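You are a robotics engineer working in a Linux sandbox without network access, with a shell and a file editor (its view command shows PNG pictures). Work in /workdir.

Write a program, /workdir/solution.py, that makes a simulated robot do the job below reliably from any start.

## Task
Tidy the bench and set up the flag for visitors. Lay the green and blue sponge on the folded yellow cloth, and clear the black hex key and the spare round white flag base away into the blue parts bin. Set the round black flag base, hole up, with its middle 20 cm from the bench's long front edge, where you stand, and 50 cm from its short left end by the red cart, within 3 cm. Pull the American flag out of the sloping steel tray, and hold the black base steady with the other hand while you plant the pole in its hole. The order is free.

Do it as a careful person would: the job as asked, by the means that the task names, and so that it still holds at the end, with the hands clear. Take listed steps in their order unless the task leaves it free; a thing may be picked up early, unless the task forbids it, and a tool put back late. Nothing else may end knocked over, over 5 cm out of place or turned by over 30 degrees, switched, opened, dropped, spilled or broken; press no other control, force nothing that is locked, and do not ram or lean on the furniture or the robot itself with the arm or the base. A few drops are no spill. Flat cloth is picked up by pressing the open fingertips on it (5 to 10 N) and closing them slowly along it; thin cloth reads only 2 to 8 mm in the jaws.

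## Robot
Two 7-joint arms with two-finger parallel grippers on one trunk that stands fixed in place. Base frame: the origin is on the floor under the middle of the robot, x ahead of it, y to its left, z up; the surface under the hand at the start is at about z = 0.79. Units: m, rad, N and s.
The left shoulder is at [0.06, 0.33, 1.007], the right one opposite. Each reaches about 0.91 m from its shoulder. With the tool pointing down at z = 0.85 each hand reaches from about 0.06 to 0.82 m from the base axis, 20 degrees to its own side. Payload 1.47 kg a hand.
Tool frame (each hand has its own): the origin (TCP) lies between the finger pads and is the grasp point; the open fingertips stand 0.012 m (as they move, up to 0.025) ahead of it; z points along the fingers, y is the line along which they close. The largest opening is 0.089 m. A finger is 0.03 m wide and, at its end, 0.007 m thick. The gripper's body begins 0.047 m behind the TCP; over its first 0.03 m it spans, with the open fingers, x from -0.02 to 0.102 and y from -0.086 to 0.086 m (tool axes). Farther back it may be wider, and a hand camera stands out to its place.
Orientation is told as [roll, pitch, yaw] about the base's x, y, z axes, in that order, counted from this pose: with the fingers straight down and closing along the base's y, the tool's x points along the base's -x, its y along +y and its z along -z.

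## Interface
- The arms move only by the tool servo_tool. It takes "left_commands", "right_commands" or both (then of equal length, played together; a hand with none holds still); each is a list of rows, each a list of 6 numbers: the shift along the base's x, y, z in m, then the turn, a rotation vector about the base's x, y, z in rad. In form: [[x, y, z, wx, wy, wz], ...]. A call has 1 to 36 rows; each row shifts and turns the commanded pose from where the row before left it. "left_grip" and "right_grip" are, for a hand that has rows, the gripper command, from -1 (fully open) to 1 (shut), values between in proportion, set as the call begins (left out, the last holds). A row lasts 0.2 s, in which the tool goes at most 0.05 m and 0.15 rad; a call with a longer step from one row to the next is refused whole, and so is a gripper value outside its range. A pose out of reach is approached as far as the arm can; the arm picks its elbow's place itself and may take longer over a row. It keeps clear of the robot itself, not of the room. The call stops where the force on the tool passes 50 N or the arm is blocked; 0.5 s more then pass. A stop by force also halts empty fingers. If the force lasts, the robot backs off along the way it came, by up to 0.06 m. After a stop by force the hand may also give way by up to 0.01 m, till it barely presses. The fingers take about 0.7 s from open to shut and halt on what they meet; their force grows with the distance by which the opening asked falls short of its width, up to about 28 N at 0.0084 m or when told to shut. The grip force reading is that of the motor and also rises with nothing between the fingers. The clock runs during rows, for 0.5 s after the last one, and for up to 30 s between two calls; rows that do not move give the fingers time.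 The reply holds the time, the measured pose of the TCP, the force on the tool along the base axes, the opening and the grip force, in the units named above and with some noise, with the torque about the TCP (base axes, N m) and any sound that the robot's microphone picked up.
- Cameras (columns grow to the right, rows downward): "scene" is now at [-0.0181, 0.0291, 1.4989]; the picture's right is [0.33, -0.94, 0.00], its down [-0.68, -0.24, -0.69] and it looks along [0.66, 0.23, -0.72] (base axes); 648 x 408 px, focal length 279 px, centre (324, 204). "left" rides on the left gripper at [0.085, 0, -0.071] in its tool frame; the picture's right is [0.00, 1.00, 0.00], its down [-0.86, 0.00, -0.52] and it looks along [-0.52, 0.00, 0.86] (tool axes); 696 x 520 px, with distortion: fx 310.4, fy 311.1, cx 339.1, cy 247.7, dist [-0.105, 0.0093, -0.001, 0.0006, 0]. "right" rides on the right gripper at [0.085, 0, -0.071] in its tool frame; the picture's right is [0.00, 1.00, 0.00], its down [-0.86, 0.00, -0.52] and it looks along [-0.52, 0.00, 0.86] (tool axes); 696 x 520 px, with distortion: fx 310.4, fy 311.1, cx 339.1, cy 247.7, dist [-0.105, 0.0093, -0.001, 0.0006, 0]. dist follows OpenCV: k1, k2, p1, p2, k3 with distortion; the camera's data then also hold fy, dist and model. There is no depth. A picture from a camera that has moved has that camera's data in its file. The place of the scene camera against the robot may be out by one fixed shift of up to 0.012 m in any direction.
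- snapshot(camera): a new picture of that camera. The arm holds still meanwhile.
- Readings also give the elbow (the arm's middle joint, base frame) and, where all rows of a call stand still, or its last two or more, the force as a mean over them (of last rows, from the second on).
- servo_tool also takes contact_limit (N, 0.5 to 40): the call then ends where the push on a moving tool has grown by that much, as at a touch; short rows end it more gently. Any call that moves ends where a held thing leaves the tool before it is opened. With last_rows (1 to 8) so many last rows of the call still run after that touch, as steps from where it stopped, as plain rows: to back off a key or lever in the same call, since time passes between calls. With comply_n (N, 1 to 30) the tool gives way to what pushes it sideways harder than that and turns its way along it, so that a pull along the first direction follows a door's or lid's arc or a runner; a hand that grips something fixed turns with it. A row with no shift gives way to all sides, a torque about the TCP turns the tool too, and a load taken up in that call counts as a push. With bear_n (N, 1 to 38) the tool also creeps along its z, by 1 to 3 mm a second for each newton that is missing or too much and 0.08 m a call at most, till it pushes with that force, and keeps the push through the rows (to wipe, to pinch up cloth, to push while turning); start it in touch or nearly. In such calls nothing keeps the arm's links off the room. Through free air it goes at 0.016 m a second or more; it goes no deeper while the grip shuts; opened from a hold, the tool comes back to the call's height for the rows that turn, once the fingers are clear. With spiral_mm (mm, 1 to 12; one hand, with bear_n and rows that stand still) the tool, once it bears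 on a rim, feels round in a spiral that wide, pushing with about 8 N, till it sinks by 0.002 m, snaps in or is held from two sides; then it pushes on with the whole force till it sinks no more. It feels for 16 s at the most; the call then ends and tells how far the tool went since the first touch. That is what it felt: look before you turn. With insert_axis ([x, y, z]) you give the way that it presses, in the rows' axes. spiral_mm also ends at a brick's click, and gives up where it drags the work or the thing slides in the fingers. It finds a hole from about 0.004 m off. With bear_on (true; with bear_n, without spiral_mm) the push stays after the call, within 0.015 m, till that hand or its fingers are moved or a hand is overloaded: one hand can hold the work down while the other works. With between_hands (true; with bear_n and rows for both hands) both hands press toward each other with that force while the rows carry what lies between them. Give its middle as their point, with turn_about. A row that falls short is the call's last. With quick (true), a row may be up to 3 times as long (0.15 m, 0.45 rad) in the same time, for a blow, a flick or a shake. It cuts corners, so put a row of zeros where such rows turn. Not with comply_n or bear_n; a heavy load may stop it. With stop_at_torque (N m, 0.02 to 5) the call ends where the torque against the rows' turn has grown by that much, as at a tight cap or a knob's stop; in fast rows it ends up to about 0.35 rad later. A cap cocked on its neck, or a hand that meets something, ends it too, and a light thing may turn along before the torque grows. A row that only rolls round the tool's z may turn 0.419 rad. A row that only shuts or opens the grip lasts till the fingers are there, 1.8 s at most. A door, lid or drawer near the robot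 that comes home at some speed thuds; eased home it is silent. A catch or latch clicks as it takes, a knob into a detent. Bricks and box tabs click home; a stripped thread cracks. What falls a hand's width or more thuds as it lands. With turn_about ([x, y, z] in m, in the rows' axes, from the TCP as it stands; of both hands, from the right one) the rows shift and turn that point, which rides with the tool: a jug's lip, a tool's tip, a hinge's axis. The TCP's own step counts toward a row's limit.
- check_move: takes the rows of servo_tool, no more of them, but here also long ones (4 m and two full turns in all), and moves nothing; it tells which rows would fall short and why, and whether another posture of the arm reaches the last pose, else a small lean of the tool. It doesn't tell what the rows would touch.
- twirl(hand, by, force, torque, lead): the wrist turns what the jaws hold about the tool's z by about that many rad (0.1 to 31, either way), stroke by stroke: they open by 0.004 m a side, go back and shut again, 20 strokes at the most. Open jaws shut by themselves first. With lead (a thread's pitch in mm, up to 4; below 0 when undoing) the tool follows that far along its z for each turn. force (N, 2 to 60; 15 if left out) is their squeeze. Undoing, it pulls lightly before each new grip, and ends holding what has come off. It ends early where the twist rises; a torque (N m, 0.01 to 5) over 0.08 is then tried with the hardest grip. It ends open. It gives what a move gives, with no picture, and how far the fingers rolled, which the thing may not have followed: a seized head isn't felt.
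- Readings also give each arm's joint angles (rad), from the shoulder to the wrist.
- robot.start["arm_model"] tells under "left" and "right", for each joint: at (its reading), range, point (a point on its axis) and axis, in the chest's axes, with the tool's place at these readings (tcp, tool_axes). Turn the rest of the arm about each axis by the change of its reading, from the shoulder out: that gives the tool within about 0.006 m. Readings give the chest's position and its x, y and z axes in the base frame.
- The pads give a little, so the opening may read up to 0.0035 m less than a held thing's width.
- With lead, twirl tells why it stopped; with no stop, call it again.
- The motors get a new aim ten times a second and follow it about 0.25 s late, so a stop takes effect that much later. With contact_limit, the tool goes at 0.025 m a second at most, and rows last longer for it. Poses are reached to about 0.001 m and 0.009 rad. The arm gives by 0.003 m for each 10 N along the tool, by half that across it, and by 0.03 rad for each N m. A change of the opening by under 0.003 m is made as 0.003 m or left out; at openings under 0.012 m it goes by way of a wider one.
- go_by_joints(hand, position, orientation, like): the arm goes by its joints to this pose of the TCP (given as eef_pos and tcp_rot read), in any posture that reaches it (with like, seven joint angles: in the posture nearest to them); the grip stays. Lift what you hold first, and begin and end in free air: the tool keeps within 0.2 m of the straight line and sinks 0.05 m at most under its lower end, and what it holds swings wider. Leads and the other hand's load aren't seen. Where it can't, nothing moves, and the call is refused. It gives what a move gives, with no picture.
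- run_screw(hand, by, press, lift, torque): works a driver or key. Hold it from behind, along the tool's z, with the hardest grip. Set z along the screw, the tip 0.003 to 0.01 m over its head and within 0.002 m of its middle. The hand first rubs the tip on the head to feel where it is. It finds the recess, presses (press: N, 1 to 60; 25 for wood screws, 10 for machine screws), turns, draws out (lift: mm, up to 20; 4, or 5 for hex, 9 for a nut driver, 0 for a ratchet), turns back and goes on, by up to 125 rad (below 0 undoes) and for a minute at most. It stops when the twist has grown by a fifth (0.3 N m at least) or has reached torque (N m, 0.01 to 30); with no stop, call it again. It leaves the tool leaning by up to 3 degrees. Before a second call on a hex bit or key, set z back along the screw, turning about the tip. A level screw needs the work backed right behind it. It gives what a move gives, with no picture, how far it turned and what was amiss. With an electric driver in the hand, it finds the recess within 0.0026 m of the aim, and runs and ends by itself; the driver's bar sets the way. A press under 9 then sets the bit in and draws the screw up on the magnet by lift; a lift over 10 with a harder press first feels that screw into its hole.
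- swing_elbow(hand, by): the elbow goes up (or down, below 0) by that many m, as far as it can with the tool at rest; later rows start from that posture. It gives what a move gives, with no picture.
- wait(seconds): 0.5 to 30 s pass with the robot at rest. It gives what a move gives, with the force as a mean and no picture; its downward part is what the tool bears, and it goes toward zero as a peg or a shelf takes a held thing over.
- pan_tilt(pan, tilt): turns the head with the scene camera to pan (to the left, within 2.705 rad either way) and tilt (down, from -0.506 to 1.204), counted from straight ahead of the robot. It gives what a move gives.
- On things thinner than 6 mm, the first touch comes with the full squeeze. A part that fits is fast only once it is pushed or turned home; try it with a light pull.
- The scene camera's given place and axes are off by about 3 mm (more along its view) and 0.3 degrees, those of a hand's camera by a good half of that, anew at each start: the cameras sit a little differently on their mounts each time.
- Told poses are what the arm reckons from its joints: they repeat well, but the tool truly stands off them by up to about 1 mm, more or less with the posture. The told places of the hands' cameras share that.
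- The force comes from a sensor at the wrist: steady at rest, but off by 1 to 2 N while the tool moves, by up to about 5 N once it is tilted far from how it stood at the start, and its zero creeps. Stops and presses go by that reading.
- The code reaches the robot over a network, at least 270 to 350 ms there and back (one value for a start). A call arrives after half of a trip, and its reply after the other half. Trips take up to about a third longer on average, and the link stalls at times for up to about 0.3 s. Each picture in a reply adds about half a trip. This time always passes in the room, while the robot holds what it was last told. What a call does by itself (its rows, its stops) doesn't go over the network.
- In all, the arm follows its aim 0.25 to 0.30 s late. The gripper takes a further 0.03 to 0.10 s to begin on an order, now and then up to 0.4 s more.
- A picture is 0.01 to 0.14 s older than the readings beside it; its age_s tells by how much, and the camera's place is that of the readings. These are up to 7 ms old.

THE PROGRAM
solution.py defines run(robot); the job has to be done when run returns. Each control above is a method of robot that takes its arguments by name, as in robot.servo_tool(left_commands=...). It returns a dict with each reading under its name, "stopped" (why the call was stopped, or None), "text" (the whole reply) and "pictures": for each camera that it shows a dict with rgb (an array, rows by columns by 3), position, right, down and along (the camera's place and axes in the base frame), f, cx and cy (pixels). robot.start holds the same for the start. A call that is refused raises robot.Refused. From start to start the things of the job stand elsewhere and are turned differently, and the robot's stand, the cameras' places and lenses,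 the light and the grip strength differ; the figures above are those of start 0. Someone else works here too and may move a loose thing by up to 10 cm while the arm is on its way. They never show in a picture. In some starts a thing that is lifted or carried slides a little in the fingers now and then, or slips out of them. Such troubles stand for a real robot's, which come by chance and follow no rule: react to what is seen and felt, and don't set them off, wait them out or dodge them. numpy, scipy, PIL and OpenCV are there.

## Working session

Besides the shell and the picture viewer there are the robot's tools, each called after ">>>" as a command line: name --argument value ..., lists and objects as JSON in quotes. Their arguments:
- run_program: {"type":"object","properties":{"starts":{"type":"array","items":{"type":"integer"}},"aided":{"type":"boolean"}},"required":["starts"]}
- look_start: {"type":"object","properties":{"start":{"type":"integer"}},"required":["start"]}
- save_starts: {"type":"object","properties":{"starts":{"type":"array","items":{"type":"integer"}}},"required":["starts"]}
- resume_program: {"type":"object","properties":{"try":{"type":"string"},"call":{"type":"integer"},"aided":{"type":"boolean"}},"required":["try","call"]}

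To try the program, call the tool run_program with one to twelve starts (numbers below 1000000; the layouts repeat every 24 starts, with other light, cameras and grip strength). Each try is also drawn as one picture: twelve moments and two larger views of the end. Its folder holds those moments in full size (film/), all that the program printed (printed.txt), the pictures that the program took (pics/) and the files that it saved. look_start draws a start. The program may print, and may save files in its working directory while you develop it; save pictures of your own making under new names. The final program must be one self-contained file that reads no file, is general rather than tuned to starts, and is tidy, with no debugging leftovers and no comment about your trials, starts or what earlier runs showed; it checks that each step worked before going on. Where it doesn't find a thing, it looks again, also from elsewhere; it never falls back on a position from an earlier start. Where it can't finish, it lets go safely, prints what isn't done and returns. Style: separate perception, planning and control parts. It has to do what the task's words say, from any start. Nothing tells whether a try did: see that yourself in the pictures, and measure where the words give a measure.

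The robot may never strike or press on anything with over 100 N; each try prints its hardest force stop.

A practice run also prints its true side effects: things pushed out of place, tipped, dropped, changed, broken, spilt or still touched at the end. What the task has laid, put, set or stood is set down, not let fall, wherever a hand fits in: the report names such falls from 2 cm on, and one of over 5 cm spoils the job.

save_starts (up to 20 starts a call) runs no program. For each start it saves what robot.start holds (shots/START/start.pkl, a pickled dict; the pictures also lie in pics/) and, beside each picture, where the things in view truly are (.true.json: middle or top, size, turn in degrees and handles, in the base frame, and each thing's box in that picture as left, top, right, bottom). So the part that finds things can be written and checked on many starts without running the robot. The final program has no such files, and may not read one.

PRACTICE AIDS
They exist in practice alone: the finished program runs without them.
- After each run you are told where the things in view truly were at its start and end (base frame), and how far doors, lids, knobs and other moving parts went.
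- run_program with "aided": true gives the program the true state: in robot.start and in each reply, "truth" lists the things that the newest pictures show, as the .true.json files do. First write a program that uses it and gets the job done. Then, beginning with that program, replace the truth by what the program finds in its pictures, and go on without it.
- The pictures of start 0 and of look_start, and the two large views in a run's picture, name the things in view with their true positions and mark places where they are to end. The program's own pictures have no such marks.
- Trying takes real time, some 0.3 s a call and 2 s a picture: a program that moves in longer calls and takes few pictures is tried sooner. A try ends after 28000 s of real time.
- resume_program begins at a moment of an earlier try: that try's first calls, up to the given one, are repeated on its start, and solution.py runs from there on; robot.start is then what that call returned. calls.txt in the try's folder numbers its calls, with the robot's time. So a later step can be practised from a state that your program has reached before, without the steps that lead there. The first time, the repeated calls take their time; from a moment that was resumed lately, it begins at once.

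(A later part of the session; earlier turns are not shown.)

```bash
cd /workdir; cat src/p2_perception.py
```

```text
# ======================================================================================
# Perception
# ======================================================================================

class View:
    """One picture with its camera, and which of its pixels nothing is known to hide."""
    COARSE = 4

    def __init__(self, picture, spheres=(), solids=()):
        self.rgb = np.asarray(picture["rgb"], np.float32)
        self.position = np.asarray(picture["position"], float)
        u, _, vt = np.linalg.svd(np.array([picture[k] for k in ("right", "down", "along")], float))
        self.axes = u @ vt
        self.focal = np.array([picture["f"], picture.get("fy", picture["f"])], float)
        self.centre = np.array([picture["cx"], picture["cy"]], float) - 0.5
        self.dist = np.array(picture.get("dist", np.zeros(5)), float)
        rows, cols = (np.arange(n // self.COARSE) * self.COARSE + 1.5 for n in self.rgb.shape[:2])
        self.coarse_rays = self.rays(np.stack(np.meshgrid(cols, rows), -1))
        self.clear = np.ones(self.coarse_rays.shape[:2], bool)
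        self.hide(spheres, solids)
        self.tone = None

    def distort(self, xy):
        k1, k2, p1, p2, k3 = self.dist
        x, y = xy[..., 0], xy[..., 1]
        r2 = x * x + y * y
        gain = 1 + r2 * (k1 + r2 * (k2 + r2 * k3))
        return np.stack([x * gain + 2 * p1 * x * y + p2 * (r2 + 2 * x * x),
                         y * gain + p1 * (r2 + 2 * y * y) + 2 * p2 * x * y], -1)

    def rays(self, pixels):
        seen = (np.asarray(pixels, float) - self.centre) / self.focal
        xy = seen.copy()
        for _ in range(15):
            xy += seen - self.distort(xy)
        return unit(np.concatenate([xy, np.ones_like(xy[..., :1])], -1) @ self.axes)

    def project(self, points):
        local = (np.asarray(points, float) - self.position) @ self.axes.T
        xy = np.clip(local[..., :2] / np.maximum(local[..., 2:], 1e-3), -3, 3)
        pixels = self.distort(xy) * self.focal + self.centre
        return np.where(local[..., 2:] > 1e-3, pixels, -1e3)

    def cast(self, points, z):
        """Where the lines of sight through these points meet the level z."""
        sight = np.asarray(points, float) - self.position
        return self.position + sight * (z - self.position[2]) / np.minimum(sight[..., 2:], -1e-4)

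    def hide(self, spheres=(), solids=()):
        for sphere in spheres:
            to = sphere[:3] - self.position
            if to @ to > sphere[3] ** 2:
                self.clear &= self.coarse_rays @ to < np.sqrt(to @ to - sphere[3] ** 2)
        for planes in solids:
            rate = self.coarse_rays @ planes[:, :3].T + 1e-9
            hit = -(planes[:, :3] @ self.position + planes[:, 3]) / rate
            enter = np.where(rate < 0, hit, 0).max(-1)
            self.clear &= enter > np.where(rate > 0, hit, np.inf).min(-1)

    def behind(self, solids):
        """A copy in which these solids, too, hide what lies behind them."""
        other = copy.copy(self)
        other.clear = self.clear.copy()
        other.hide(solids=solids)
        return other

    def balance(self, on_bench):
        """Sets tone: log brightness, redness and blueness of each pixel against the bench."""
        tone = np.log(self.rgb + 8)
        tone = np.stack([tone.mean(-1), tone[..., 0] - tone[..., 1], tone[..., 2] - tone[..., 1]], -1)
        small = cv2.resize(tone, self.clear.shape[::-1], interpolation=cv2.INTER_AREA)
        grey = (self.clear & (np.abs(small[..., 1] - 0.02) < 0.16) & (np.abs(small[..., 2] + 0.08) < 0.2)
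                & (small[..., 0] < np.log(185)))
        top = grey & on_bench(self.cast(self.position + self.coarse_rays, BENCH_Z))
        chosen = top if top.sum() > 150 else grey
        self.tone = tone - (np.median(small[chosen], axis=0) if chosen.any() else np.float32((4.6, 0, -0.08)))
        return self

    def sample(self, points):
        """Tone at a sheet (rows, columns, 3) of points, and which of them are in sight."""
        pixels = self.project(points).astype(np.float32)
        tone = cv2.remap(self.tone, pixels, None, cv2.INTER_LINEAR, borderMode=cv2.BORDER_REPLICATE)
        clear = cv2.remap(self.clear.astype(np.uint8), (pixels - 1.5) / self.COARSE, None, cv2.INTER_NEAREST)
        return tone, clear > 0

    def sees(self, points):
        return float(self.sample(np.reshape(points, (1, -1, 3)))[1].mean())


class Sheet:
    """A picture laid onto a plane, whose two axes run along the rows and the columns."""

    def __init__(self, view, corner, axes, size, step):
        self.view, self.corner, self.axes, self.step = view, corner, np.array(axes, float), step
        rows, cols = (np.arange(0, length, step) for length in size)
        self.points = corner + rows[:, None, None] * self.axes[0] + cols[None, :, None] * self.axes[1]
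        tone, self.clear = view.sample(self.points)
        self.light, self.red, self.blue = (np.ascontiguousarray(tone[..., i]) for i in range(3))

    @classmethod
    def level(cls, view, area, z, step):
        """The level z over an area, without the parts that are seen too flatly."""
        sheet = cls(view, np.r_[area[0][:2], z], np.eye(3)[:2], area[1][:2] - area[0][:2], step)
        sheet.clear &= unit(view.position - sheet.points)[..., 2] > 0.3
        return sheet

    @classmethod
    def facing(cls, view, middle, along, size, step):
        """A plane through a point that holds the direction `along` and faces the camera."""
        axes = np.array([unit(along), unit(np.cross(along, middle - view.position))])
        return cls(view, middle - np.array(size) / 2 @ axes, axes, size, step)

    def cells(self, points):
        """Row and column in which points appear."""
        normal = np.cross(*self.axes)
        depth = (self.corner - self.view.position) @ normal
        sight = np.asarray(points, float) - self.view.position
        hits = self.view.position + sight / np.maximum(sight @ normal / depth, 0.05)[..., None]
        return (hits - self.corner) @ self.axes.T / self.step

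    def read(self, layer, points):
        """Interpolated values of a layer of a level sheet, at any array of x and y."""
        cells = ((points - self.corner[:2]) / self.step).astype(np.float32)
        flat = cells.reshape(-1, 2)[:, ::-1]
        padded = np.pad(flat, ((0, -len(flat) % 1024), (0, 0))).reshape(-1, 1024, 2)
        values = cv2.remap(layer.astype(np.float32), padded, None, cv2.INTER_LINEAR, borderValue=np.nan)
        return values.ravel()[:len(flat)].reshape(cells.shape[:-1])

    def outline(self, parts):
        """Mask of what the convex parts cover."""
        mask = np.zeros(self.clear.shape, np.uint8)
        for part in parts:
            cells = np.clip(self.cells(part)[:, ::-1], -3000, 3000)
            cv2.fillConvexPoly(mask, cv2.convexHull(np.round(cells * 16).astype(np.int32)), 1, shift=4)
        return mask > 0

    def blobs(self, mask, least_area):
        """Middles of the patches of a mask, the largest first."""
        mask = cv2.morphologyEx(mask.astype(np.uint8), cv2.MORPH_OPEN, np.ones((3, 3), np.uint8))
        _, _, stats, middles = cv2.connectedComponentsWithStats(mask)
        order = 1 + np.argsort(-stats[1:, cv2.CC_STAT_AREA])
        return [self.corner + middles[i][::-1] * self.step @ self.axes for i in order
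                if stats[i, cv2.CC_STAT_AREA] * self.step ** 2 >= least_area]

    def over(self, bench, margin=0.0):
        """Which cells have the bench's top behind them."""
        return on_top(bench, self.view.cast(self.points, BENCH_Z), margin)


def around(point, reach):
    return np.asarray(point[:2]) - reach, np.asarray(point[:2]) + reach


def widen(area, by):
    return area[0] - by, area[1] + by


def within(area, points):
    return np.all((points[..., :2] >= area[0]) & (points[..., :2] <= area[1]), -1)


def ramp(values, low, high):
    return np.clip((values - low) / (high - low), 0, 1)


def climb(score, start, steps, halvings, moves=25):
    """Pattern search for the highest score."""
    best, steps = np.array(start, float), np.array(steps, float)
    top = score(best)
    for _ in range(halvings + 1):
        for _ in range(moves):
            tries = best + np.vstack([np.diag(steps), -np.diag(steps)])
            scores = [score(t) for t in tries]
            if max(scores) <= top:
                break
            best, top = tries[int(np.argmax(scores))], max(scores)
        steps /= 2
    return best, top


def on_top(bench, points, margin=0.0):
    local = bench.to_local(points)
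    return ((local[..., 0] > margin) & (local[..., 0] < BENCH_DEPTH - margin)
            & (local[..., 1] < -margin) & (local[..., 1] > margin - BENCH_LENGTH))


def work_area(bench):
    corners = bench.to_base(box((-0.07, 0.74), (0.07, -1.0), (0,)))
    return corners.min(0)[:2], corners.max(0)[:2]


def find_bench(views):
    """The bench's front left corner and its turn, from where its grey top gives way to floor."""
    sheets = [Sheet.level(view, np.array([(0.0, -0.7), (1.0, 1.15)]), BENCH_Z, 0.002) for view in views]
    rims = []
    for sheet in sheets:
        red, blue = (cv2.blur(layer, (3, 3)) for layer in (sheet.red, sheet.blue))
        top = (np.abs(red) < 0.09) & (np.abs(blue) < 0.12) & (np.abs(sheet.light) < 0.6) & sheet.clear
        rims.append((sheet, top, ((blue > 0.2) | (red > 0.3)) & sheet.clear))

    def edge_points(outward):
        shift = tuple(int(n) for n in -np.array(outward))
        found = []
        for sheet, top, beyond in rims:
            inside = np.all([np.roll(top, [-k * n for n in shift], (0, 1)) for k in (4, 8, 14, 22)], 0)
            outside = np.all([np.roll(beyond, [k * n for n in shift], (0, 1)) for k in (1, 3, 5)], 0)
            found.append(sheet.points[inside & outside & ~beyond][:, :2])
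        return np.vstack(found)

    def strongest_line(points, angles):
        bins = np.arange(-1.5, 1.5, 0.002)
        votes = [np.convolve(np.histogram(points @ heading(a)[:2], bins)[0], np.ones(5), "same") for a in angles]
        i, j = np.unravel_index(np.argmax(votes), np.shape(votes))
        offsets = points @ heading(angles[i])[:2]
        near = np.abs(offsets - bins[j]) < 0.008
        return angles[i], offsets[near]

    yaw, front = strongest_line(edge_points((-1, 0)), np.radians(np.arange(-20, 20.1, 0.25)))
    _, left = strongest_line(edge_points((0, 1)), [yaw + np.pi / 2])
    if len(front) < 100 or len(left) < 50:
        return None
    corner = (np.median(front) + 0.002) * heading(yaw) + (np.median(left) - 0.002) * heading(yaw + np.pi / 2)
    return Place(corner + UP * BENCH_Z, yaw)


def is_yellow(sheet):
    return (sheet.blue < -0.2) & (sheet.light > 0.15) & (sheet.red < -0.2 * sheet.blue - 0.02) & (sheet.red > -0.3)


def is_wood(sheet):
    return (sheet.blue < -0.14) & (sheet.red > -0.1 * sheet.blue) & (sheet.red < 0.55) & (sheet.light > -0.35)


def is_slate(sheet):
    return (cv2.blur(sheet.blue - 0.3 * sheet.light, (3, 3)) > 0.1) & (sheet.blue < 0.3) & (sheet.red > -0.15)


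def is_green(sheet):
    return (sheet.red < -0.17) & (sheet.blue < 0.08)


def is_blue(sheet):
    return (sheet.blue > 0.25) & (sheet.red < -0.12)


def is_sponge(sheet):
    return is_green(sheet) | (sheet.red < -0.2)


def plain_votes(colour):
    return lambda sheet, bench: colour(sheet) * 2.0 - 1


def cloth_votes(sheet, bench):
    return np.where(is_yellow(sheet), 1.0, is_sponge(sheet) * sheet.over(bench) - 1.0)


def bin_votes(sheet, bench):
    carpet = ~sheet.over(bench, 0.004) & is_blue(sheet) & (sheet.blue < 0.56)
    return np.where(carpet | (sheet.light > 0.55), 0.0, is_blue(sheet) * 2.0 - 1)


def sponge_votes(sheet, bench):
    carpet = ~sheet.over(bench, 0.004) & is_blue(sheet)
    return np.where(carpet, 0.0, is_sponge(sheet) * 2.0 - 1)


@dataclass
class ColouredFinder:
    """Finds a thing by laying its outline on votes: 1 for it, -1 against it, 0 unknown."""
    colour: object
    votes: object
    shapes: dict
    least_area: float
    yaws: object
    least_quality: float

    def fit(self, view, bench, start, yaws, step):
        """The best place near `start`; its quality is the agreement, given with the share in sight."""
        parts = self.shapes[start.form]
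        corners = np.vstack(parts)
        middle = start.point + UP * corners[:, 2].max() / 2
        size = 2 * np.linalg.norm(corners, axis=1).max() + 0.1
        sheet = Sheet.facing(view, middle, np.cross(middle - view.position, view.axes[0]), (size, size), 0.0015)
        votes = self.votes(sheet, bench) * sheet.clear

        def place_at(state):
            return replace(start, point=np.r_[state[:2], start.point[2]], yaw=state[2])

        def mask(state):
            return sheet.outline([place_at(state).to_base(part) for part in parts])

        def score(state):
            return float(votes[mask(state)].sum())

        states = sorted(((*start.point[:2], yaw) for yaw in yaws), key=score, reverse=True)
        fits = [climb(score, state, (step, step, 12 * step), 3, 25 if len(yaws) > 1 else 1) for state in states[:4]]
        state = max(fits, key=lambda fit: fit[1])[0]
        inside = mask(state)
        rim = (cv2.dilate(inside.astype(np.uint8), np.ones((13, 13), np.uint8)) > 0) & ~inside
        agree, against = (votes[inside] > 0).sum(), (votes[inside] < 0).sum() + (votes[rim] > 0).sum()
        in_sight = (votes[inside] != 0).mean() if inside.any() else 0.0
        return replace(place_at(state), quality=agree / max(agree + against, 1)), in_sight

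    def find(self, view, bench, area, z):
        height = np.vstack(next(iter(self.shapes.values())))[:, 2].max()
        sheet = Sheet.level(view, area, z + height / 2, 0.003)
        best = None
        for seed in sheet.blobs(self.colour(sheet) & sheet.clear & sheet.over(bench), self.least_area)[:3]:
            for rank, form in enumerate(self.shapes):
                place, in_sight = self.fit(view, bench, Place(np.r_[seed[:2], z], form=form),
                                           bench.yaw + np.array(self.yaws), 0.008)
                place.quality *= min(1.0, 1.3 * in_sight) - 0.05 * bool(rank)
                if best is None or place.quality > best.quality:
                    best = place
                if place.quality > 0.85:
                    break
        return best

    def rate(self, view, bench, place):
        fitted, in_sight = self.fit(view, bench, place, [place.yaw], 0.003)
        return fitted.quality if in_sight > 0.15 else None


@dataclass
class DiscFinder:
    """Finds a flag base as a circle along which `strength` is greater inside than outside."""
    strength: object
    contrast: float
    least_quality: float

    def rim_steps(self, sheet, layer, centres, inner, outer):
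        circle = ring(1, 0, 32)[:, :2]
        inside, outside = (sheet.read(layer, centres[..., None, :] + r * circle) for r in (inner, outer))
        return (inside - outside) / self.contrast

    def search(self, view, bench, area, z, least_seen):
        step = 0.001 if np.ptp(area, axis=0).max() < 0.4 else 0.0015
        sheet = Sheet.level(view, widen(area, 0.05), z + DISC_THICK / 2, step)
        layer = np.where(sheet.clear, cv2.blur(self.strength(sheet), (3, 3)), np.nan)

        def score(centres):
            steps = np.clip(self.rim_steps(sheet, layer, centres, DISC_RADIUS - 0.004, DISC_RADIUS + 0.007), -1, 1)
            return np.nansum(steps, -1) / np.maximum(np.isfinite(steps).sum(-1), least_seen)

        def sharpness(centre):
            steps = self.rim_steps(sheet, layer, centre, DISC_RADIUS - 0.0018, DISC_RADIUS + 0.0018)
            return np.nansum(np.clip(steps, -1, 2))

        filled = cv2.blur(np.nan_to_num(np.minimum(layer, 2 * self.contrast)), (int(0.05 / step),) * 2)
        likely = (filled > 0.2 * self.contrast) & within(area, sheet.points) & on_top(bench, sheet.points)
        centres = sheet.points[::2, ::2][likely[::2, ::2]][:, :2]
        if not len(centres):
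            return None
        centre, _ = climb(sharpness, centres[np.argmax(score(centres))], (0.002, 0.002), 3, 3)
        return Place(np.r_[centre, z], 0.0, float(score(centre)))

    def find(self, view, bench, area, z):
        return self.search(view, bench, area, z, 24)

    def rate(self, view, bench, place):
        if view.sees(place.to_base(ring(DISC_RADIUS, DISC_THICK))) < 0.3:
            return None
        found = self.search(view, bench, around(place.point, 0.007), place.point[2], 8)
        return found.quality if found else 0.0


def darkness(sheet):
    colourful = (np.abs(sheet.red) > 0.2) | (np.abs(sheet.blue - 0.05) > 0.27)
    return np.where(colourful, -0.1, 2.5 * sheet.blue - sheet.light)


def whiteness(sheet):
    return sheet.light - 1.5 * (np.abs(sheet.blue - 0.07) + np.abs(sheet.red))


class KeyFinder:
    """Finds the hex key as a dark L on even ground. Its place is the middle of the long arm,
    with yaw toward the bend; form is 1 where the short arm turns left, else -1."""
    least_quality = 0.7

    def __init__(self):
        half = KEY_LONG / 2
        stations = np.array([(a, 0) for a in np.linspace(0.004 - half, half - 0.012, 10)]
                            + [(half, b) for b in (0.012, 0.020, KEY_SHORT - 0.005)]
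                            + [(-half - 0.01, 0), (half + 0.012, 0), (half, KEY_SHORT + 0.01), (half, -0.011)])
        across = 0.007 * np.array([(0, 1)] * 10 + [(1, 0)] * 3 + [(0, 1)] * 2 + [(1, 0)] * 2)
        self.probes = np.stack([stations, stations + across, stations - across])

    @staticmethod
    def layer(view, area, z):
        sheet = Sheet.level(view, widen(area, 0.07), z + KEY_THICK / 2, 0.001)
        colour = np.maximum(np.abs(sheet.red) - 0.15, 0) + np.maximum(-sheet.blue - 0.12, 0)
        layer = cv2.blur(1.5 * np.clip(sheet.blue, -0.15, 0.15) - sheet.light - 2 * colour, (3, 3))
        return sheet, layer

    def ridges(self, sheet, layer, centres, yaw, form):
        """How far each station stands out from both its sides; nan where it is hidden."""
        offsets = (self.probes * (1, form)) @ turn(UP * yaw)[:2, :2].T
        middle, left, right = np.moveaxis(sheet.read(layer, centres[..., None, None, :] + offsets), -2, 0)
        return middle - np.maximum(left, right) - 0.5 * np.abs(left - right)

    def score(self, sheet, layer, centres, yaw, form, full=0.15):
        r = np.clip(np.nan_to_num(self.ridges(sheet, layer, centres, yaw, form)) / full, -0.5, 1)
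        return 0.6 * r[..., :10].mean(-1) + 0.4 * r[..., 10:13].mean(-1) - 0.4 * np.maximum(r[..., 13:], 0).mean(-1)

    def find(self, view, bench, area, z):
        sheet, layer = self.layer(view, area, z)
        thin = cv2.morphologyEx(layer, cv2.MORPH_TOPHAT, cv2.getStructuringElement(cv2.MORPH_ELLIPSE, (13, 13)))
        crest = (thin > 0.12) & (thin >= cv2.dilate(thin, np.ones((3, 3), np.uint8)) * 0.97)
        layer = np.where(sheet.clear, layer, np.nan)
        centres = sheet.points[crest & sheet.clear & within(area, sheet.points) & on_top(bench, sheet.points, 0.005)]
        if not len(centres):
            return None
        centres = centres[np.unique(np.round(centres / 0.002), axis=0, return_index=True)[1], :2]
        centres = centres[np.argsort(-sheet.read(thin, centres))[:2500]]
        leads = []
        for yaw, form in itertools.product(np.radians(np.arange(0, 360, 4)), (1, -1)):
            scores = self.score(sheet, layer, centres, yaw, form)
            leads.append((scores.max(), *centres[np.argmax(scores)], yaw, form))
        found = []
        for _, x, y, yaw, form in sorted(leads, reverse=True)[:5]:
            state, _ = climb(lambda s, f=form: self.score(sheet, layer, s[:2], s[2], f, 0.6),
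                             (x, y, yaw), (0.002, 0.002, 0.03), 2)
            quality = float(self.score(sheet, layer, state[:2], state[2], form))
            found.append(Place(np.r_[state[:2], z], state[2], quality, form))
        return max(found, key=lambda place: place.quality)

    def rate(self, view, bench, place):
        sheet, layer = self.layer(view, around(place.point, 0.0), place.point[2])
        centres = place.to_base(box((0,), np.linspace(-0.006, 0.006, 13), (0,)))[:, :2]
        ridges = np.vstack([self.ridges(sheet, np.where(sheet.clear, layer, np.nan), centres, place.yaw + slant,
                                        place.form)[:, :10] for slant in (-0.05, 0, 0.05)])
        seen = np.isfinite(ridges).sum(1)
        if seen.max() < 3:
            return None
        return float((np.nansum(np.clip(ridges / 0.1, -0.5, 1), 1) / np.maximum(seen, 3)).max())


SPONGE_FORMS = (SPONGE, (SPONGE[0], SPONGE[2], SPONGE[1]), (SPONGE[1], SPONGE[2], SPONGE[0]))
FINDERS = {
    "bin": ColouredFinder(is_blue, bin_votes, {None: BIN_WALLS + [block((0.14, 0.09, 0.005))]},
                          0.004, np.arange(24) * np.pi / 12, 0.72),
    "cloth": ColouredFinder(is_yellow, cloth_votes, {None: PARTS["cloth"]}, 0.003, np.arange(6) * np.pi / 12, 0.65),
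    "block": ColouredFinder(is_wood, plain_votes(is_wood), {None: PARTS["block"][:1]}, 0.002, (-0.2, 0, 0.2), 0.45),
    "scale": ColouredFinder(is_slate, plain_votes(is_slate), {None: PARTS["scale"]}, 0.012, (-0.15, 0, 0.15), 0.68),
    "sponge": ColouredFinder(is_sponge, sponge_votes, {form: [block(form)] for form in SPONGE_FORMS},
                             0.0012, np.arange(12) * np.pi / 12, 0.68),
    "white": DiscFinder(whiteness, 0.4, 0.72),
    "black": DiscFinder(darkness, 0.14, 0.72),
    "key": KeyFinder()}


class Scene:
    """What is known of the bench and of the things on it."""

    def __init__(self, bench):
        self.bench = bench
        self.places = {}
        self.flag_solids = [bench.to_base(OVER_TRAY)]
        self.tray = [half_spaces(bench.to_base(part)) for part in TRAY]
        self.surrounds = [half_spaces(bench.to_base(part)) for part in SURROUNDS]
        self.trunk = [half_spaces(part) for part in TRUNK]

    def goal(self):
        return self.bench.to_base((*GOAL_ON_BENCH, 0))

    def things(self, without=(), margin=0.0):
        return [half_spaces(part) for name, place in self.places.items() if name not in without
                for part in parts_of(name, place, margin)]

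    def solids(self, without=()):
        flag = [] if "flag" in without else [half_spaces(part) for part in self.flag_solids]
        return self.tray + self.surrounds + self.trunk + self.things(without) + flag

    def masked(self, name, view):
        """The view without the other things, which could hide this one or be taken for it."""
        return view.behind(self.surrounds + self.things((name, "cloth", "key"), 0.005))

    def find(self, name, views, area=None, z=BENCH_Z):
        """The best sighting of a thing in these views, or None."""
        finder = FINDERS[name]
        area = work_area(self.bench) if area is None else area
        found = [finder.find(self.masked(name, view), self.bench, area, z) for view in views]
        return max((place for place in found if place and place.quality >= finder.least_quality),
                   key=lambda place: place.quality, default=None)

    def is_gone(self, name, view):
        """Whether the view shows that a thing is no longer where it was."""
        rating = FINDERS[name].rate(self.masked(name, view), self.bench, self.places[name])
        dev_log("rate", name, rating)  #DEV
        return rating is not None and rating < 0.6
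```

```bash
cd /workdir; cat src/p3_planning.py
```

```text
# ======================================================================================
# Planning
# ======================================================================================

class Arm:
    """Kinematics of one arm, for many postures at once."""

    def __init__(self, start, side):
        model = start["arm_model"][side]
        chest, axes = np.array(start["chest position"]), np.array(start["chest axes"])
        self.side = side
        self.rest = np.array(model["at"])
        self.low, self.high = np.array(model["range"]).T
        self.points = np.array(model["point"]) @ axes + chest
        self.axes = unit(np.array(model["axis"]) @ axes)
        self.cross = np.cross(np.eye(3), self.axes[:, None, :])
        self.tcp = np.array(model["tcp"]) @ axes + chest
        self.tool = Rotation.from_matrix((np.array(model["tool_axes"]) @ axes).T).as_matrix()
        self.shoulder, upper, elbow, wrist = self.points[1:5]
        forearm = self.axes[4] * np.sign(self.axes[4] @ (elbow - wrist))
        flange = self.tcp + self.tool[:, 2] * ((wrist - self.tcp) @ self.tool[:, 2])
        hull = [(1, (self.shoulder + upper) / 2, 0.115), (2, upper, 0.08), (2, elbow, 0.115)]
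        hull += [(3, wrist + forearm * d, r) for d, r in
                 ((0.30, 0.10), (0.24, 0.07), (0.18, 0.06), (0.12, 0.065), (0.06, 0.08))]
        hull += [(4, wrist, 0.088), (5, (wrist + flange) / 2 + self.tool[:, 2] * 0.02, 0.062),
                 (5, flange, 0.055), (5, flange + self.tool[:, 2] * 0.04, 0.047)]
        self.hull_links, self.hull_points, self.hull_radii = (np.array(part) for part in zip(*hull))

    def links(self, q):
        rotation, shift = np.tile(np.eye(3), (len(q), 1, 1)), np.zeros((len(q), 3))
        rotations, shifts = [], []
        for i, k in enumerate(self.cross):
            angle = (q[:, i] - self.rest[i])[:, None, None]
            joint = np.eye(3) + np.sin(angle) * k + (1 - np.cos(angle)) * (k @ k)
            shift = shift + np.einsum("nij,nj->ni", rotation, self.points[i] - joint @ self.points[i])
            rotation = rotation @ joint
            rotations.append(rotation)
            shifts.append(shift)
        return np.stack(rotations, 1), np.stack(shifts, 1)

    def pose(self, q):
        rotations, shifts = self.links(np.atleast_2d(q))
        return rotations[:, 6] @ self.tcp + shifts[:, 6], rotations[:, 6] @ self.tool

    def jacobian(self, q):
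        rotations, shifts = self.links(q)
        point = rotations[:, 6] @ self.tcp + shifts[:, 6]
        axes = np.einsum("nkij,kj->nki", rotations, self.axes)
        pivots = np.einsum("nkij,kj->nki", rotations, self.points) + shifts
        columns = np.concatenate([np.cross(axes, point[:, None] - pivots), axes], 2)
        return point, rotations[:, 6] @ self.tool, columns.transpose(0, 2, 1)

    def spheres(self, q):
        rotations, shifts = self.links(np.atleast_2d(q))
        centres = np.einsum("nkij,kj->nki", rotations[:, self.hull_links], self.hull_points)
        centres += shifts[:, self.hull_links]
        return np.concatenate([centres, np.broadcast_to(self.hull_radii[:, None], (*centres.shape[:2], 1))], 2)

    def solve(self, points, axes, seeds, steps=12, free_roll=False):
        """Postures near the seeds that reach the poses, and which of them do."""
        q = np.array(seeds, float)
        for _ in range(steps):
            point, rotation, jacobian = self.jacobian(q)
            error = np.c_[points - point, turn_between(rotation, axes)]
            damped = jacobian @ jacobian.transpose(0, 2, 1) + 2e-4 * np.eye(6)
            change = np.einsum("nji,nj->ni", jacobian, np.linalg.solve(damped, error[..., None])[..., 0])
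            q += change * np.minimum(1, 0.35 / (np.abs(change).max(1, keepdims=True) + 1e-9))
            q[:, :6] = np.clip(q[:, :6], self.low[:6], self.high[:6])
        if free_roll:
            q[:, 6] = wrap(q[:, 6])
        inside = np.minimum(q - self.low, self.high - q).min(1) > 0.06
        return q, inside & (np.linalg.norm(error, axis=1) < 0.001)

    def seeds(self, points, axes, swivel):
        """Elbow-up postures that point toward the poses, the elbow swung aside by swivel."""
        to = points - self.shoulder
        q = np.tile([0.0, 0.2, -swivel, 1.5, 0.0, 1.1, 0.0], (len(points), 1))
        q[:, 0] = np.arctan2(to[:, 1], to[:, 0]) * self.axes[0, 2] + 0.7 * swivel
        _, rotation, jacobian = self.jacobian(q)
        tilt = np.array([align(a, b) for a, b in zip(rotation[:, :, 2], axes[:, :, 2])])
        roll = np.einsum("ni,ni->n", turn_between(tilt @ rotation, axes),
                         np.einsum("nij,nj->ni", tilt, jacobian[:, 3:, 6]))
        q[:, 6] = roll
        return q

    def strain(self, q):
        """Cost of postures near a joint's end, near a singularity or with the elbow swung far."""
        room = np.minimum(q - self.low, self.high - q)
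        agility = np.linalg.svd(self.jacobian(q)[2], compute_uv=False)[:, -1]
        return (4 * np.maximum(0.35 - room, 0).sum(1) + 30 * np.maximum(0.07 - agility, 0)
                + 0.15 * np.abs(q[:, 2]) + 0.04 * np.abs(q[:, 4]) + 0.02 * np.abs(q[:, 6]))


class Room:
    """Obstacles: convex solids, as their half spaces, and spheres."""

    def __init__(self, solids, spheres):
        most = max(len(planes) for planes in solids)
        self.planes = np.array([np.resize(planes, (most, 4)) for planes in solids], np.float32)
        self.spheres = np.reshape(spheres, (-1, 4)).astype(np.float32)

    def gaps(self, spheres):
        """For each set of spheres, the least gap to any obstacle."""
        gaps = []
        for chunk in np.array_split(spheres.astype(np.float32), 1 + len(spheres) // 100):
            centres = chunk[..., :3].reshape(-1, 3)
            heights = centres @ self.planes[..., :3].reshape(-1, 3).T + self.planes[..., 3].ravel()
            nearest = heights.reshape(len(centres), len(self.planes), -1).max(2).min(1)
            if len(self.spheres):
                squares = ((centres ** 2).sum(1)[:, None] + (self.spheres[:, :3] ** 2).sum(1)
                           - 2 * centres @ self.spheres[:, :3].T)
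                nearest = np.minimum(nearest, (np.sqrt(np.abs(squares)) - self.spheres[:, 3]).min(1))
            gaps.append((nearest.reshape(chunk.shape[:2]) - chunk[..., 3]).min(1))
        return np.concatenate(gaps)

    def blocks(self, eyes, target):
        """Which lines of sight to the target an obstacle cuts."""
        along = np.linspace(0.1, 0.9, 25)[None, :, None]
        line = eyes[:, None] + along * (target - eyes[:, None])
        return self.gaps(np.concatenate([line, np.full((*line.shape[:2], 1), 0.004)], 2)) < 0


@dataclass
class Hand:
    """How a hand is set: its opening, and the spheres of what it holds in the tool's frame."""
    opening: float
    load: np.ndarray = field(default_factory=lambda: np.zeros((0, 4)))

    def spheres(self, points, axes):
        """The palm's spheres, the fingers' and the load's, at many poses."""
        def placed(local):
            centres = np.einsum("nij,kj->nki", axes, local[:, :3]) + points[:, None]
            return np.concatenate([centres, np.broadcast_to(local[:, 3:], (*centres.shape[:2], 1))], 2)
        return placed(palm_spheres(self.opening)), placed(np.vstack([finger_spheres(self.opening), self.load]))

    def gaps(self, room, points, axes, working=False):
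        """Least gap at each pose. At work, the fingers and the load may be down on the bench."""
        palm, ends = self.spheres(points, axes)
        everything = np.concatenate([palm, ends], 1)
        low = palm if working else everything
        return np.minimum(room.gaps(everything), (low[..., 2] - low[..., 3]).min(1) - BENCH_Z)


@dataclass
class Stance:
    """A working pose of a hand, the way back from it, and the posture at the end of that way."""
    point: np.ndarray
    axes: np.ndarray
    back: np.ndarray
    cost: float = 0.0
    target: object = None
    working_joints: np.ndarray = None
    joints: np.ndarray = None


def crowding(gaps, wanted):
    return 3 * (np.maximum(wanted - gaps, 0) / wanted) ** 2


def settle(arm, hand, room, options, thorough=False, keep=90):
    """The options that the arm can take without touching anything, the best first."""
    if not options:
        return []
    points, axes, backs, costs = (np.array([getattr(o, k) for o in options]) for k in ("point", "axes", "back", "cost"))
    gaps = np.min([hand.gaps(room, points + t * backs, axes, True) for t in (0, 0.15, 0.3, 0.5, 0.75)], 0)
    gaps = np.minimum(gaps, hand.gaps(room, points + backs, axes) - 0.005)
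    wrists = points - 0.247 * axes[:, :, 2]
    stretch = np.linalg.norm(wrists - arm.shoulder, axis=1)
    costs = costs + crowding(gaps, 0.02)
    usable = np.flatnonzero((gaps > 0.001) & (stretch < 0.722))
    usable = usable[np.argsort((costs + 25 * np.maximum(stretch - 0.68, 0))[usable])]
    stances = []
    for first in range(0, min(len(usable), 4 * keep), keep):
        batch = usable[first:first + keep]
        swivels = (0.0, 0.7, -0.7, 1.4)
        index = np.tile(batch, len(swivels))
        seeds = np.vstack([arm.seeds(points[batch], axes[batch], swivel) for swivel in swivels])
        working, good = arm.solve(points[index], axes[index], seeds, 25, free_roll=True)
        index, working = index[good], working[good]
        if not len(index):
            continue
        middle, good = arm.solve(points[index] + backs[index] / 2, axes[index], working, 8)
        above, also = arm.solve(points[index] + backs[index], axes[index], middle, 8)
        link_gaps = np.min([room.gaps(arm.spheres(q)[:, 1:]) for q in (working, middle, above)], 0)
        total = costs[index] + np.maximum(arm.strain(working), arm.strain(above)) + crowding(link_gaps, 0.03)
        for k in np.flatnonzero(good & also & (link_gaps > 0)):
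            stances.append(replace(options[index[k]], cost=total[k], working_joints=working[k], joints=above[k]))
        if stances and not thorough and min(s.cost for s in stances) < costs[batch].max() + 0.5:
            break
    return sorted(stances, key=lambda stance: stance.cost)


def distinct(stances):
    """The first of each group of stances that are much alike."""
    kept = []
    for stance in stances:
        if all(np.abs(stance.axes - k.axes).max() > 0.12 or np.abs(stance.point - k.point).max() > 0.012
               for k in kept):
            kept.append(stance)
    return kept


def parking_joints(arm):
    """A posture in which the hand waits high up, out to its own side."""
    outward = np.sign(arm.shoulder[1])
    points = np.array([arm.shoulder + (0.27, 0.24 * outward, 0.15)])
    axes = tool_axes(np.pi + 0.7 * outward)[None]
    return arm.solve(points, axes, arm.seeds(points, axes, 0.0), 30, free_roll=True)[0][0]


def posture_gaps(arm, hand, room, q):
    links = arm.spheres(q)[:, 1:]
    link_gaps = np.minimum(room.gaps(links), (links[..., 2] - links[..., 3]).min(1) - BENCH_Z)
    return np.minimum(link_gaps + 0.01, hand.gaps(room, *arm.pose(q)))


def find_path(arm, hand, room, start, goal):
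    """Postures from start to goal between which the joints may run straight; None if there are none."""
    ends = posture_gaps(arm, hand, room, np.array([start, goal]))

    def free(a, b, gap_a, gap_b, margin):
        count = 3 + int(np.abs(b - a).max() / 0.025)
        q = np.linspace(a, b, count)
        points = arm.pose(q)[0]
        run = np.r_[0, np.cumsum(np.linalg.norm(np.diff(points, axis=0), axis=1))]
        wanted = np.minimum(margin, np.minimum(gap_a - 0.003 + 0.1 * run, gap_b - 0.003 + 0.1 * run[::-1]))
        return bool(np.all(posture_gaps(arm, hand, room, q) >= wanted))

    def waypoints(scatter):
        blends = np.linspace(start, goal, 5)
        if scatter:
            blends = np.repeat(blends, 3, 0) + np.random.default_rng(0).normal(0, scatter, (15, 7))
        points, axes = arm.pose(blends)
        inward = unit((arm.shoulder - points) * (1, 1, 0))
        shifts = list(itertools.product((0.0, 0.07, 0.16, 0.3), (0.0, 0.1, 0.22)))
        targets = np.vstack([points + UP * rise + inward * pull for rise, pull in shifts])
        q, good = arm.solve(targets, np.tile(axes, (len(shifts), 1, 1)), np.tile(blends, (len(shifts), 1)), 20)
        return q[good]

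    def search(nodes, margin):
        gaps = np.r_[ends, posture_gaps(arm, hand, room, nodes)] if len(nodes) else ends
        nodes = np.vstack([start, goal, nodes])
        usable = [i for i in range(1, len(nodes)) if i == 1 or gaps[i] > margin]
        weights = np.array([1, 1, 0.5, 0.8, 0.3, 0.4, 0.2])
        spans = np.linalg.norm((nodes[:, None] - nodes[None]) * weights, axis=2) + 0.3
        queue = [(spans[0, i] + spans[i, 1] * (i != 1), spans[0, i], i, (0,)) for i in usable]
        heapq.heapify(queue)
        reached = {0}
        for _ in range(600):
            while queue and queue[0][2] in reached:
                heapq.heappop(queue)
            if not queue:
                break
            _, length, i, trail = heapq.heappop(queue)
            if not free(nodes[trail[-1]], nodes[i], gaps[trail[-1]], gaps[i], margin):
                continue
            if i == 1:
                return [nodes[k] for k in trail + (1,)]
            reached.add(i)
            for k in usable:
                if k not in reached:
                    cost = length + spans[i, k]
                    heapq.heappush(queue, (cost + spans[k, 1] * (k != 1), cost, k, trail + (i,)))
        return None

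    if free(start, goal, *ends, 0.035):
        return [start, goal]
    for scatter, margin in ((0, 0.035), (0, 0.02), (0.35, 0.015)):
        path = search(waypoints(scatter), margin)
        if path:
            return path
    return None


def split_path(arm, path):
    """The same path in hops along which the tool keeps near a straight line."""
    hops = []
    for a, b in zip(path, path[1:]):
        points = arm.pose(np.linspace(a, b, 15))[0]
        stray = np.linalg.norm(points - np.linspace(points[0], points[-1], 15), axis=1).max()
        if stray > 0.12 or points[:, 2].min() < points[[0, -1], 2].min() - 0.03:
            hops += split_path(arm, [a, (a + b) / 2, b])
        else:
            hops.append(b)
    return hops


def pinch(spot, floor, yaw, pitch, roll, width, opening):
    """The pose that shuts the fingertips on `spot`, their lowest corner at the height `floor`."""
    axes = tool_axes(yaw, pitch, roll)
    corners = np.vstack([box((-0.015, 0.015), (-w / 2 - 0.006, w / 2 + 0.006), (fingertip(w),))
                         for w in (width, opening)])
    anchor = axes @ (0.007 * np.clip(pitch / 0.3, -1, 1), 0, fingertip(width) - 0.005)
    return np.r_[spot[:2] - anchor[:2], floor - (corners @ axes.T)[:, 2].min()], axes


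def ways_back(axes, rise):
    """Straight up, or at some cost slanting away as the hand leans."""
    lean = -axes[:, 2] * (1, 1, 0)
    return [(UP * rise, 0.0)] + ([((UP + 1.3 * lean) * rise, 0.1)] if np.linalg.norm(lean) > 0.15 else [])


def pinch_options(spots, floor, yaws, pitches, rolls, width, opening, stiffness=1.0):
    """Stances for each spot (with its cost) and each way of holding the hand."""
    options = []
    for (spot, cost), yaw, pitch, roll in itertools.product(spots, yaws, np.radians(pitches), np.radians(rolls)):
        point, axes = pinch(spot, floor, yaw, pitch, roll, width, opening)
        cost += stiffness * (1.2 * abs(pitch) + 0.5 * max(-pitch, 0) + 3 * abs(roll))
        options += [Stance(point, axes, back, cost + extra) for back, extra in ways_back(axes, 0.11)]
    return options


def grasp_options(name, place):
    """The opening to come with, and the stances in which a thing can be taken."""
    z = place.point[2]
    both_ways = (place.yaw, place.yaw + np.pi)
    if name == "sponge":
        length, width, height = place.form
        opening = min(width + 0.024, FULL_OPENING)
        spots = [(place.to_base((s * length, 0, 0)), 2.5 * abs(s)) for s in (0, -0.17, 0.17)]
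        return opening, pinch_options(spots, z + max(0.005, height - 0.03), both_ways,
                                      (0, 15, 30, 42, -15, -30, -42), (0, -9, 9, -18, 18), width - 0.01, opening)
    if name == "key":
        spots = [(place.to_base((s, 0, 0)), 20 * abs(s - 0.008)) for s in (0.008, -0.006, 0.02, -0.02)]
        return 0.026, pinch_options(spots, z + 0.001, both_ways, (0, 10, 20, 30, 40, -10, -20, -30),
                                    (0, -4, 4), KEY_THICK, 0.026, 1.5)
    return 0.05, pinch_options([(place.point, 0.0)], z + 0.012, np.arange(24) * np.pi / 12,
                               (0, 12, 24, 36, -12, -24), (0,), 0.024, 0.05)


def load_spheres(name, place):
    """Spheres that fill a thing where it lies."""
    if name == "sponge":
        size = np.array(place.form)
        radius = size.min() / 2
        axes = [np.linspace(-s / 2 + radius, s / 2 - radius, int(round(s / radius)) - 1) for s in size]
        local = box(*axes) + UP * size[2] / 2
    elif name == "key":
        radius = 0.004
        local = np.array([(a, 0, 0.003) for a in np.linspace(-1, 1, 8) * (KEY_LONG / 2 - 0.002)]
                         + [(KEY_LONG / 2, place.form * b, 0.003) for b in (0.016, KEY_SHORT - 0.003)])
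    else:
        radius = 0.005
        local = ring(DISC_RADIUS - radius, 0.004, 12)
    return np.c_[place.to_base(local), np.full(len(local), radius)]


@dataclass
class Hold:
    """A thing in a hand: where it lay, and the pose in which it was taken."""
    name: str
    place: Place
    point: np.ndarray
    axes: np.ndarray

    def spheres(self):
        spheres = load_spheres(self.name, self.place)
        return np.c_[(spheres[:, :3] - self.point) @ self.axes, spheres[:, 3]]

    def setting_options(self, targets):
        """Stances that put the thing, as level as it lay, at each place (with its cost)."""
        options = []
        for target, cost in targets:
            spin = turn(UP * (target.yaw - self.place.yaw))
            point = target.point + spin @ (self.point - self.place.point)
            options.append(Stance(point, spin @ self.axes, UP * 0.12, cost, target))
        return options


def spots_near(point, reach, cost):
    """The point itself, and at a cost others round it; each with every turn."""
    spots = [(point, 0.0)] + [(point + step, cost) for step in ring(reach, 0, 4)]
    return [(Place(spot, yaw), extra) for spot, extra in spots for yaw in np.arange(18) * np.pi / 9]


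def spots_in_bin(name, bin_place):
    if name == "key":
        return [(Place(bin_place.to_base((0.004 + s, 0, z)), bin_place.yaw + flip), 40 * abs(s) + 60 * (z - 0.005))
                for s in (0, -0.006, 0.006) for z in (0.005, 0.011, 0.017) for flip in (0, np.pi)]
    return [(Place(bin_place.to_base((0.004 + s, 0, 0.012)), bin_place.yaw + yaw), 10 * abs(s))
            for s in (0, -0.015, 0.015) for yaw in np.arange(24) * np.pi / 12]


def clear_spots(bench, room, middle):
    """The roomiest spots on the bench near the given middle, each with every turn."""
    points = bench.to_base(box(np.arange(0.08, 0.36, 0.03), np.arange(-0.75, -0.2, 0.03), (0,)))
    gaps = room.gaps(np.c_[points + UP * 0.004, np.zeros(len(points))][:, None])
    costs = 20 * np.maximum(0.11 - gaps, 0) + 3 * np.abs(points[:, 1]) + np.linalg.norm(points - middle, axis=1)
    return [(Place(points[i], yaw), costs[i]) for i in np.argsort(costs)[:6] for yaw in np.arange(12) * np.pi / 6]


def release_opening(name, place):
    return {"sponge": min(place.form[1] + 0.016, FULL_OPENING) if name == "sponge" else 0, "key": 0.018}.get(name, 0.04)


RESTS_ON = {"sponge": ("cloth",), "key": (), "white": ("key",), "black": ()}


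def turn_since(name, before, after):
    """How far a thing has turned, as far as that matters for taking it."""
    return 0.0 if name in ("white", "black") else wrap(after.yaw - before.yaw, np.pi)


POLE_OPENING, BASE_OPENING = 0.034, 0.046


def pole_options(pole):
    """Stances that take the bare pole at a slant, the camera below the hand."""
    options = []
    for bearing, slant, (distance, cost) in itertools.product(np.radians(np.arange(-75, 46, 15)), (48, 56),
                                                              ((0.10, 0.0), (0.112, 0.3))):
        axes = align(UP, pole.axis) @ tool_axes(bearing, np.radians(slant))
        options.append(Stance(pole.at(distance) - 0.011 * axes[:, 2], axes, -0.07 * unit(axes[:, 2] * (1, 1, 0.5)),
                              cost + 0.6 * abs(bearing + 0.15) + 0.02 * (slant - 48)))
    return options


def steadying_options(place):
    """Stances that hold a base's boss from the side with the fingertips, leaving the hole free."""
    options = []
    for bearing in np.radians(np.arange(20, 171, 10)):
        point = place.point + UP * 0.041 - 0.0145 * heading(bearing)
        options += [Stance(point, tool_axes(bearing, np.radians(47)), back, extra, bearing)
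                    for back, extra in ((UP * 0.08 - 0.05 * heading(bearing), 0.0), (UP * 0.1, 0.3))]
    return options


def planting_options(held, axes, place, opposite):
    """Stances with the held pole upright on the floor of the base's hole, well apart from the other hand."""
    upright = align(axes @ held.axis, UP) @ axes
    upright = turn(-UP * np.arctan2(upright[1, 2], upright[0, 2])) @ upright
    options = []
    for apart in np.radians(np.arange(100, 181, 10)):
        turned = turn(UP * (opposite - apart)) @ upright
        point = place.point + UP * (BOSS_HEIGHT - HOLE_DEPTH) - turned @ held.tip
        options.append(Stance(point, turned, UP * 0.06, 1.5 * abs(apart - np.radians(125))))
    return options


CAMERA_AT = np.array([0.085, 0.0, -0.071])


def viewing_options(target, distance, bearings, room):
    """Stances from which the hand's camera looks down on a point, just past the fingertips."""
    sight = unit((-0.36, 0, 0.93))
    options = []
    for yaw, pitch, reach in itertools.product(bearings, np.radians((-10, 10, 30, 50)), (1, 0.75)):
        axes = tool_axes(yaw, pitch)
        point = target - axes @ (CAMERA_AT + sight * distance * reach)
        options.append(Stance(point, axes, np.zeros(3), 0.8 * abs(pitch + 0.1) + 1 - reach))
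    eyes = np.array([o.point + o.axes @ CAMERA_AT for o in options])
    return [o for o, hidden in zip(options, room.blocks(eyes, target + UP * 0.04)) if not hidden]
```

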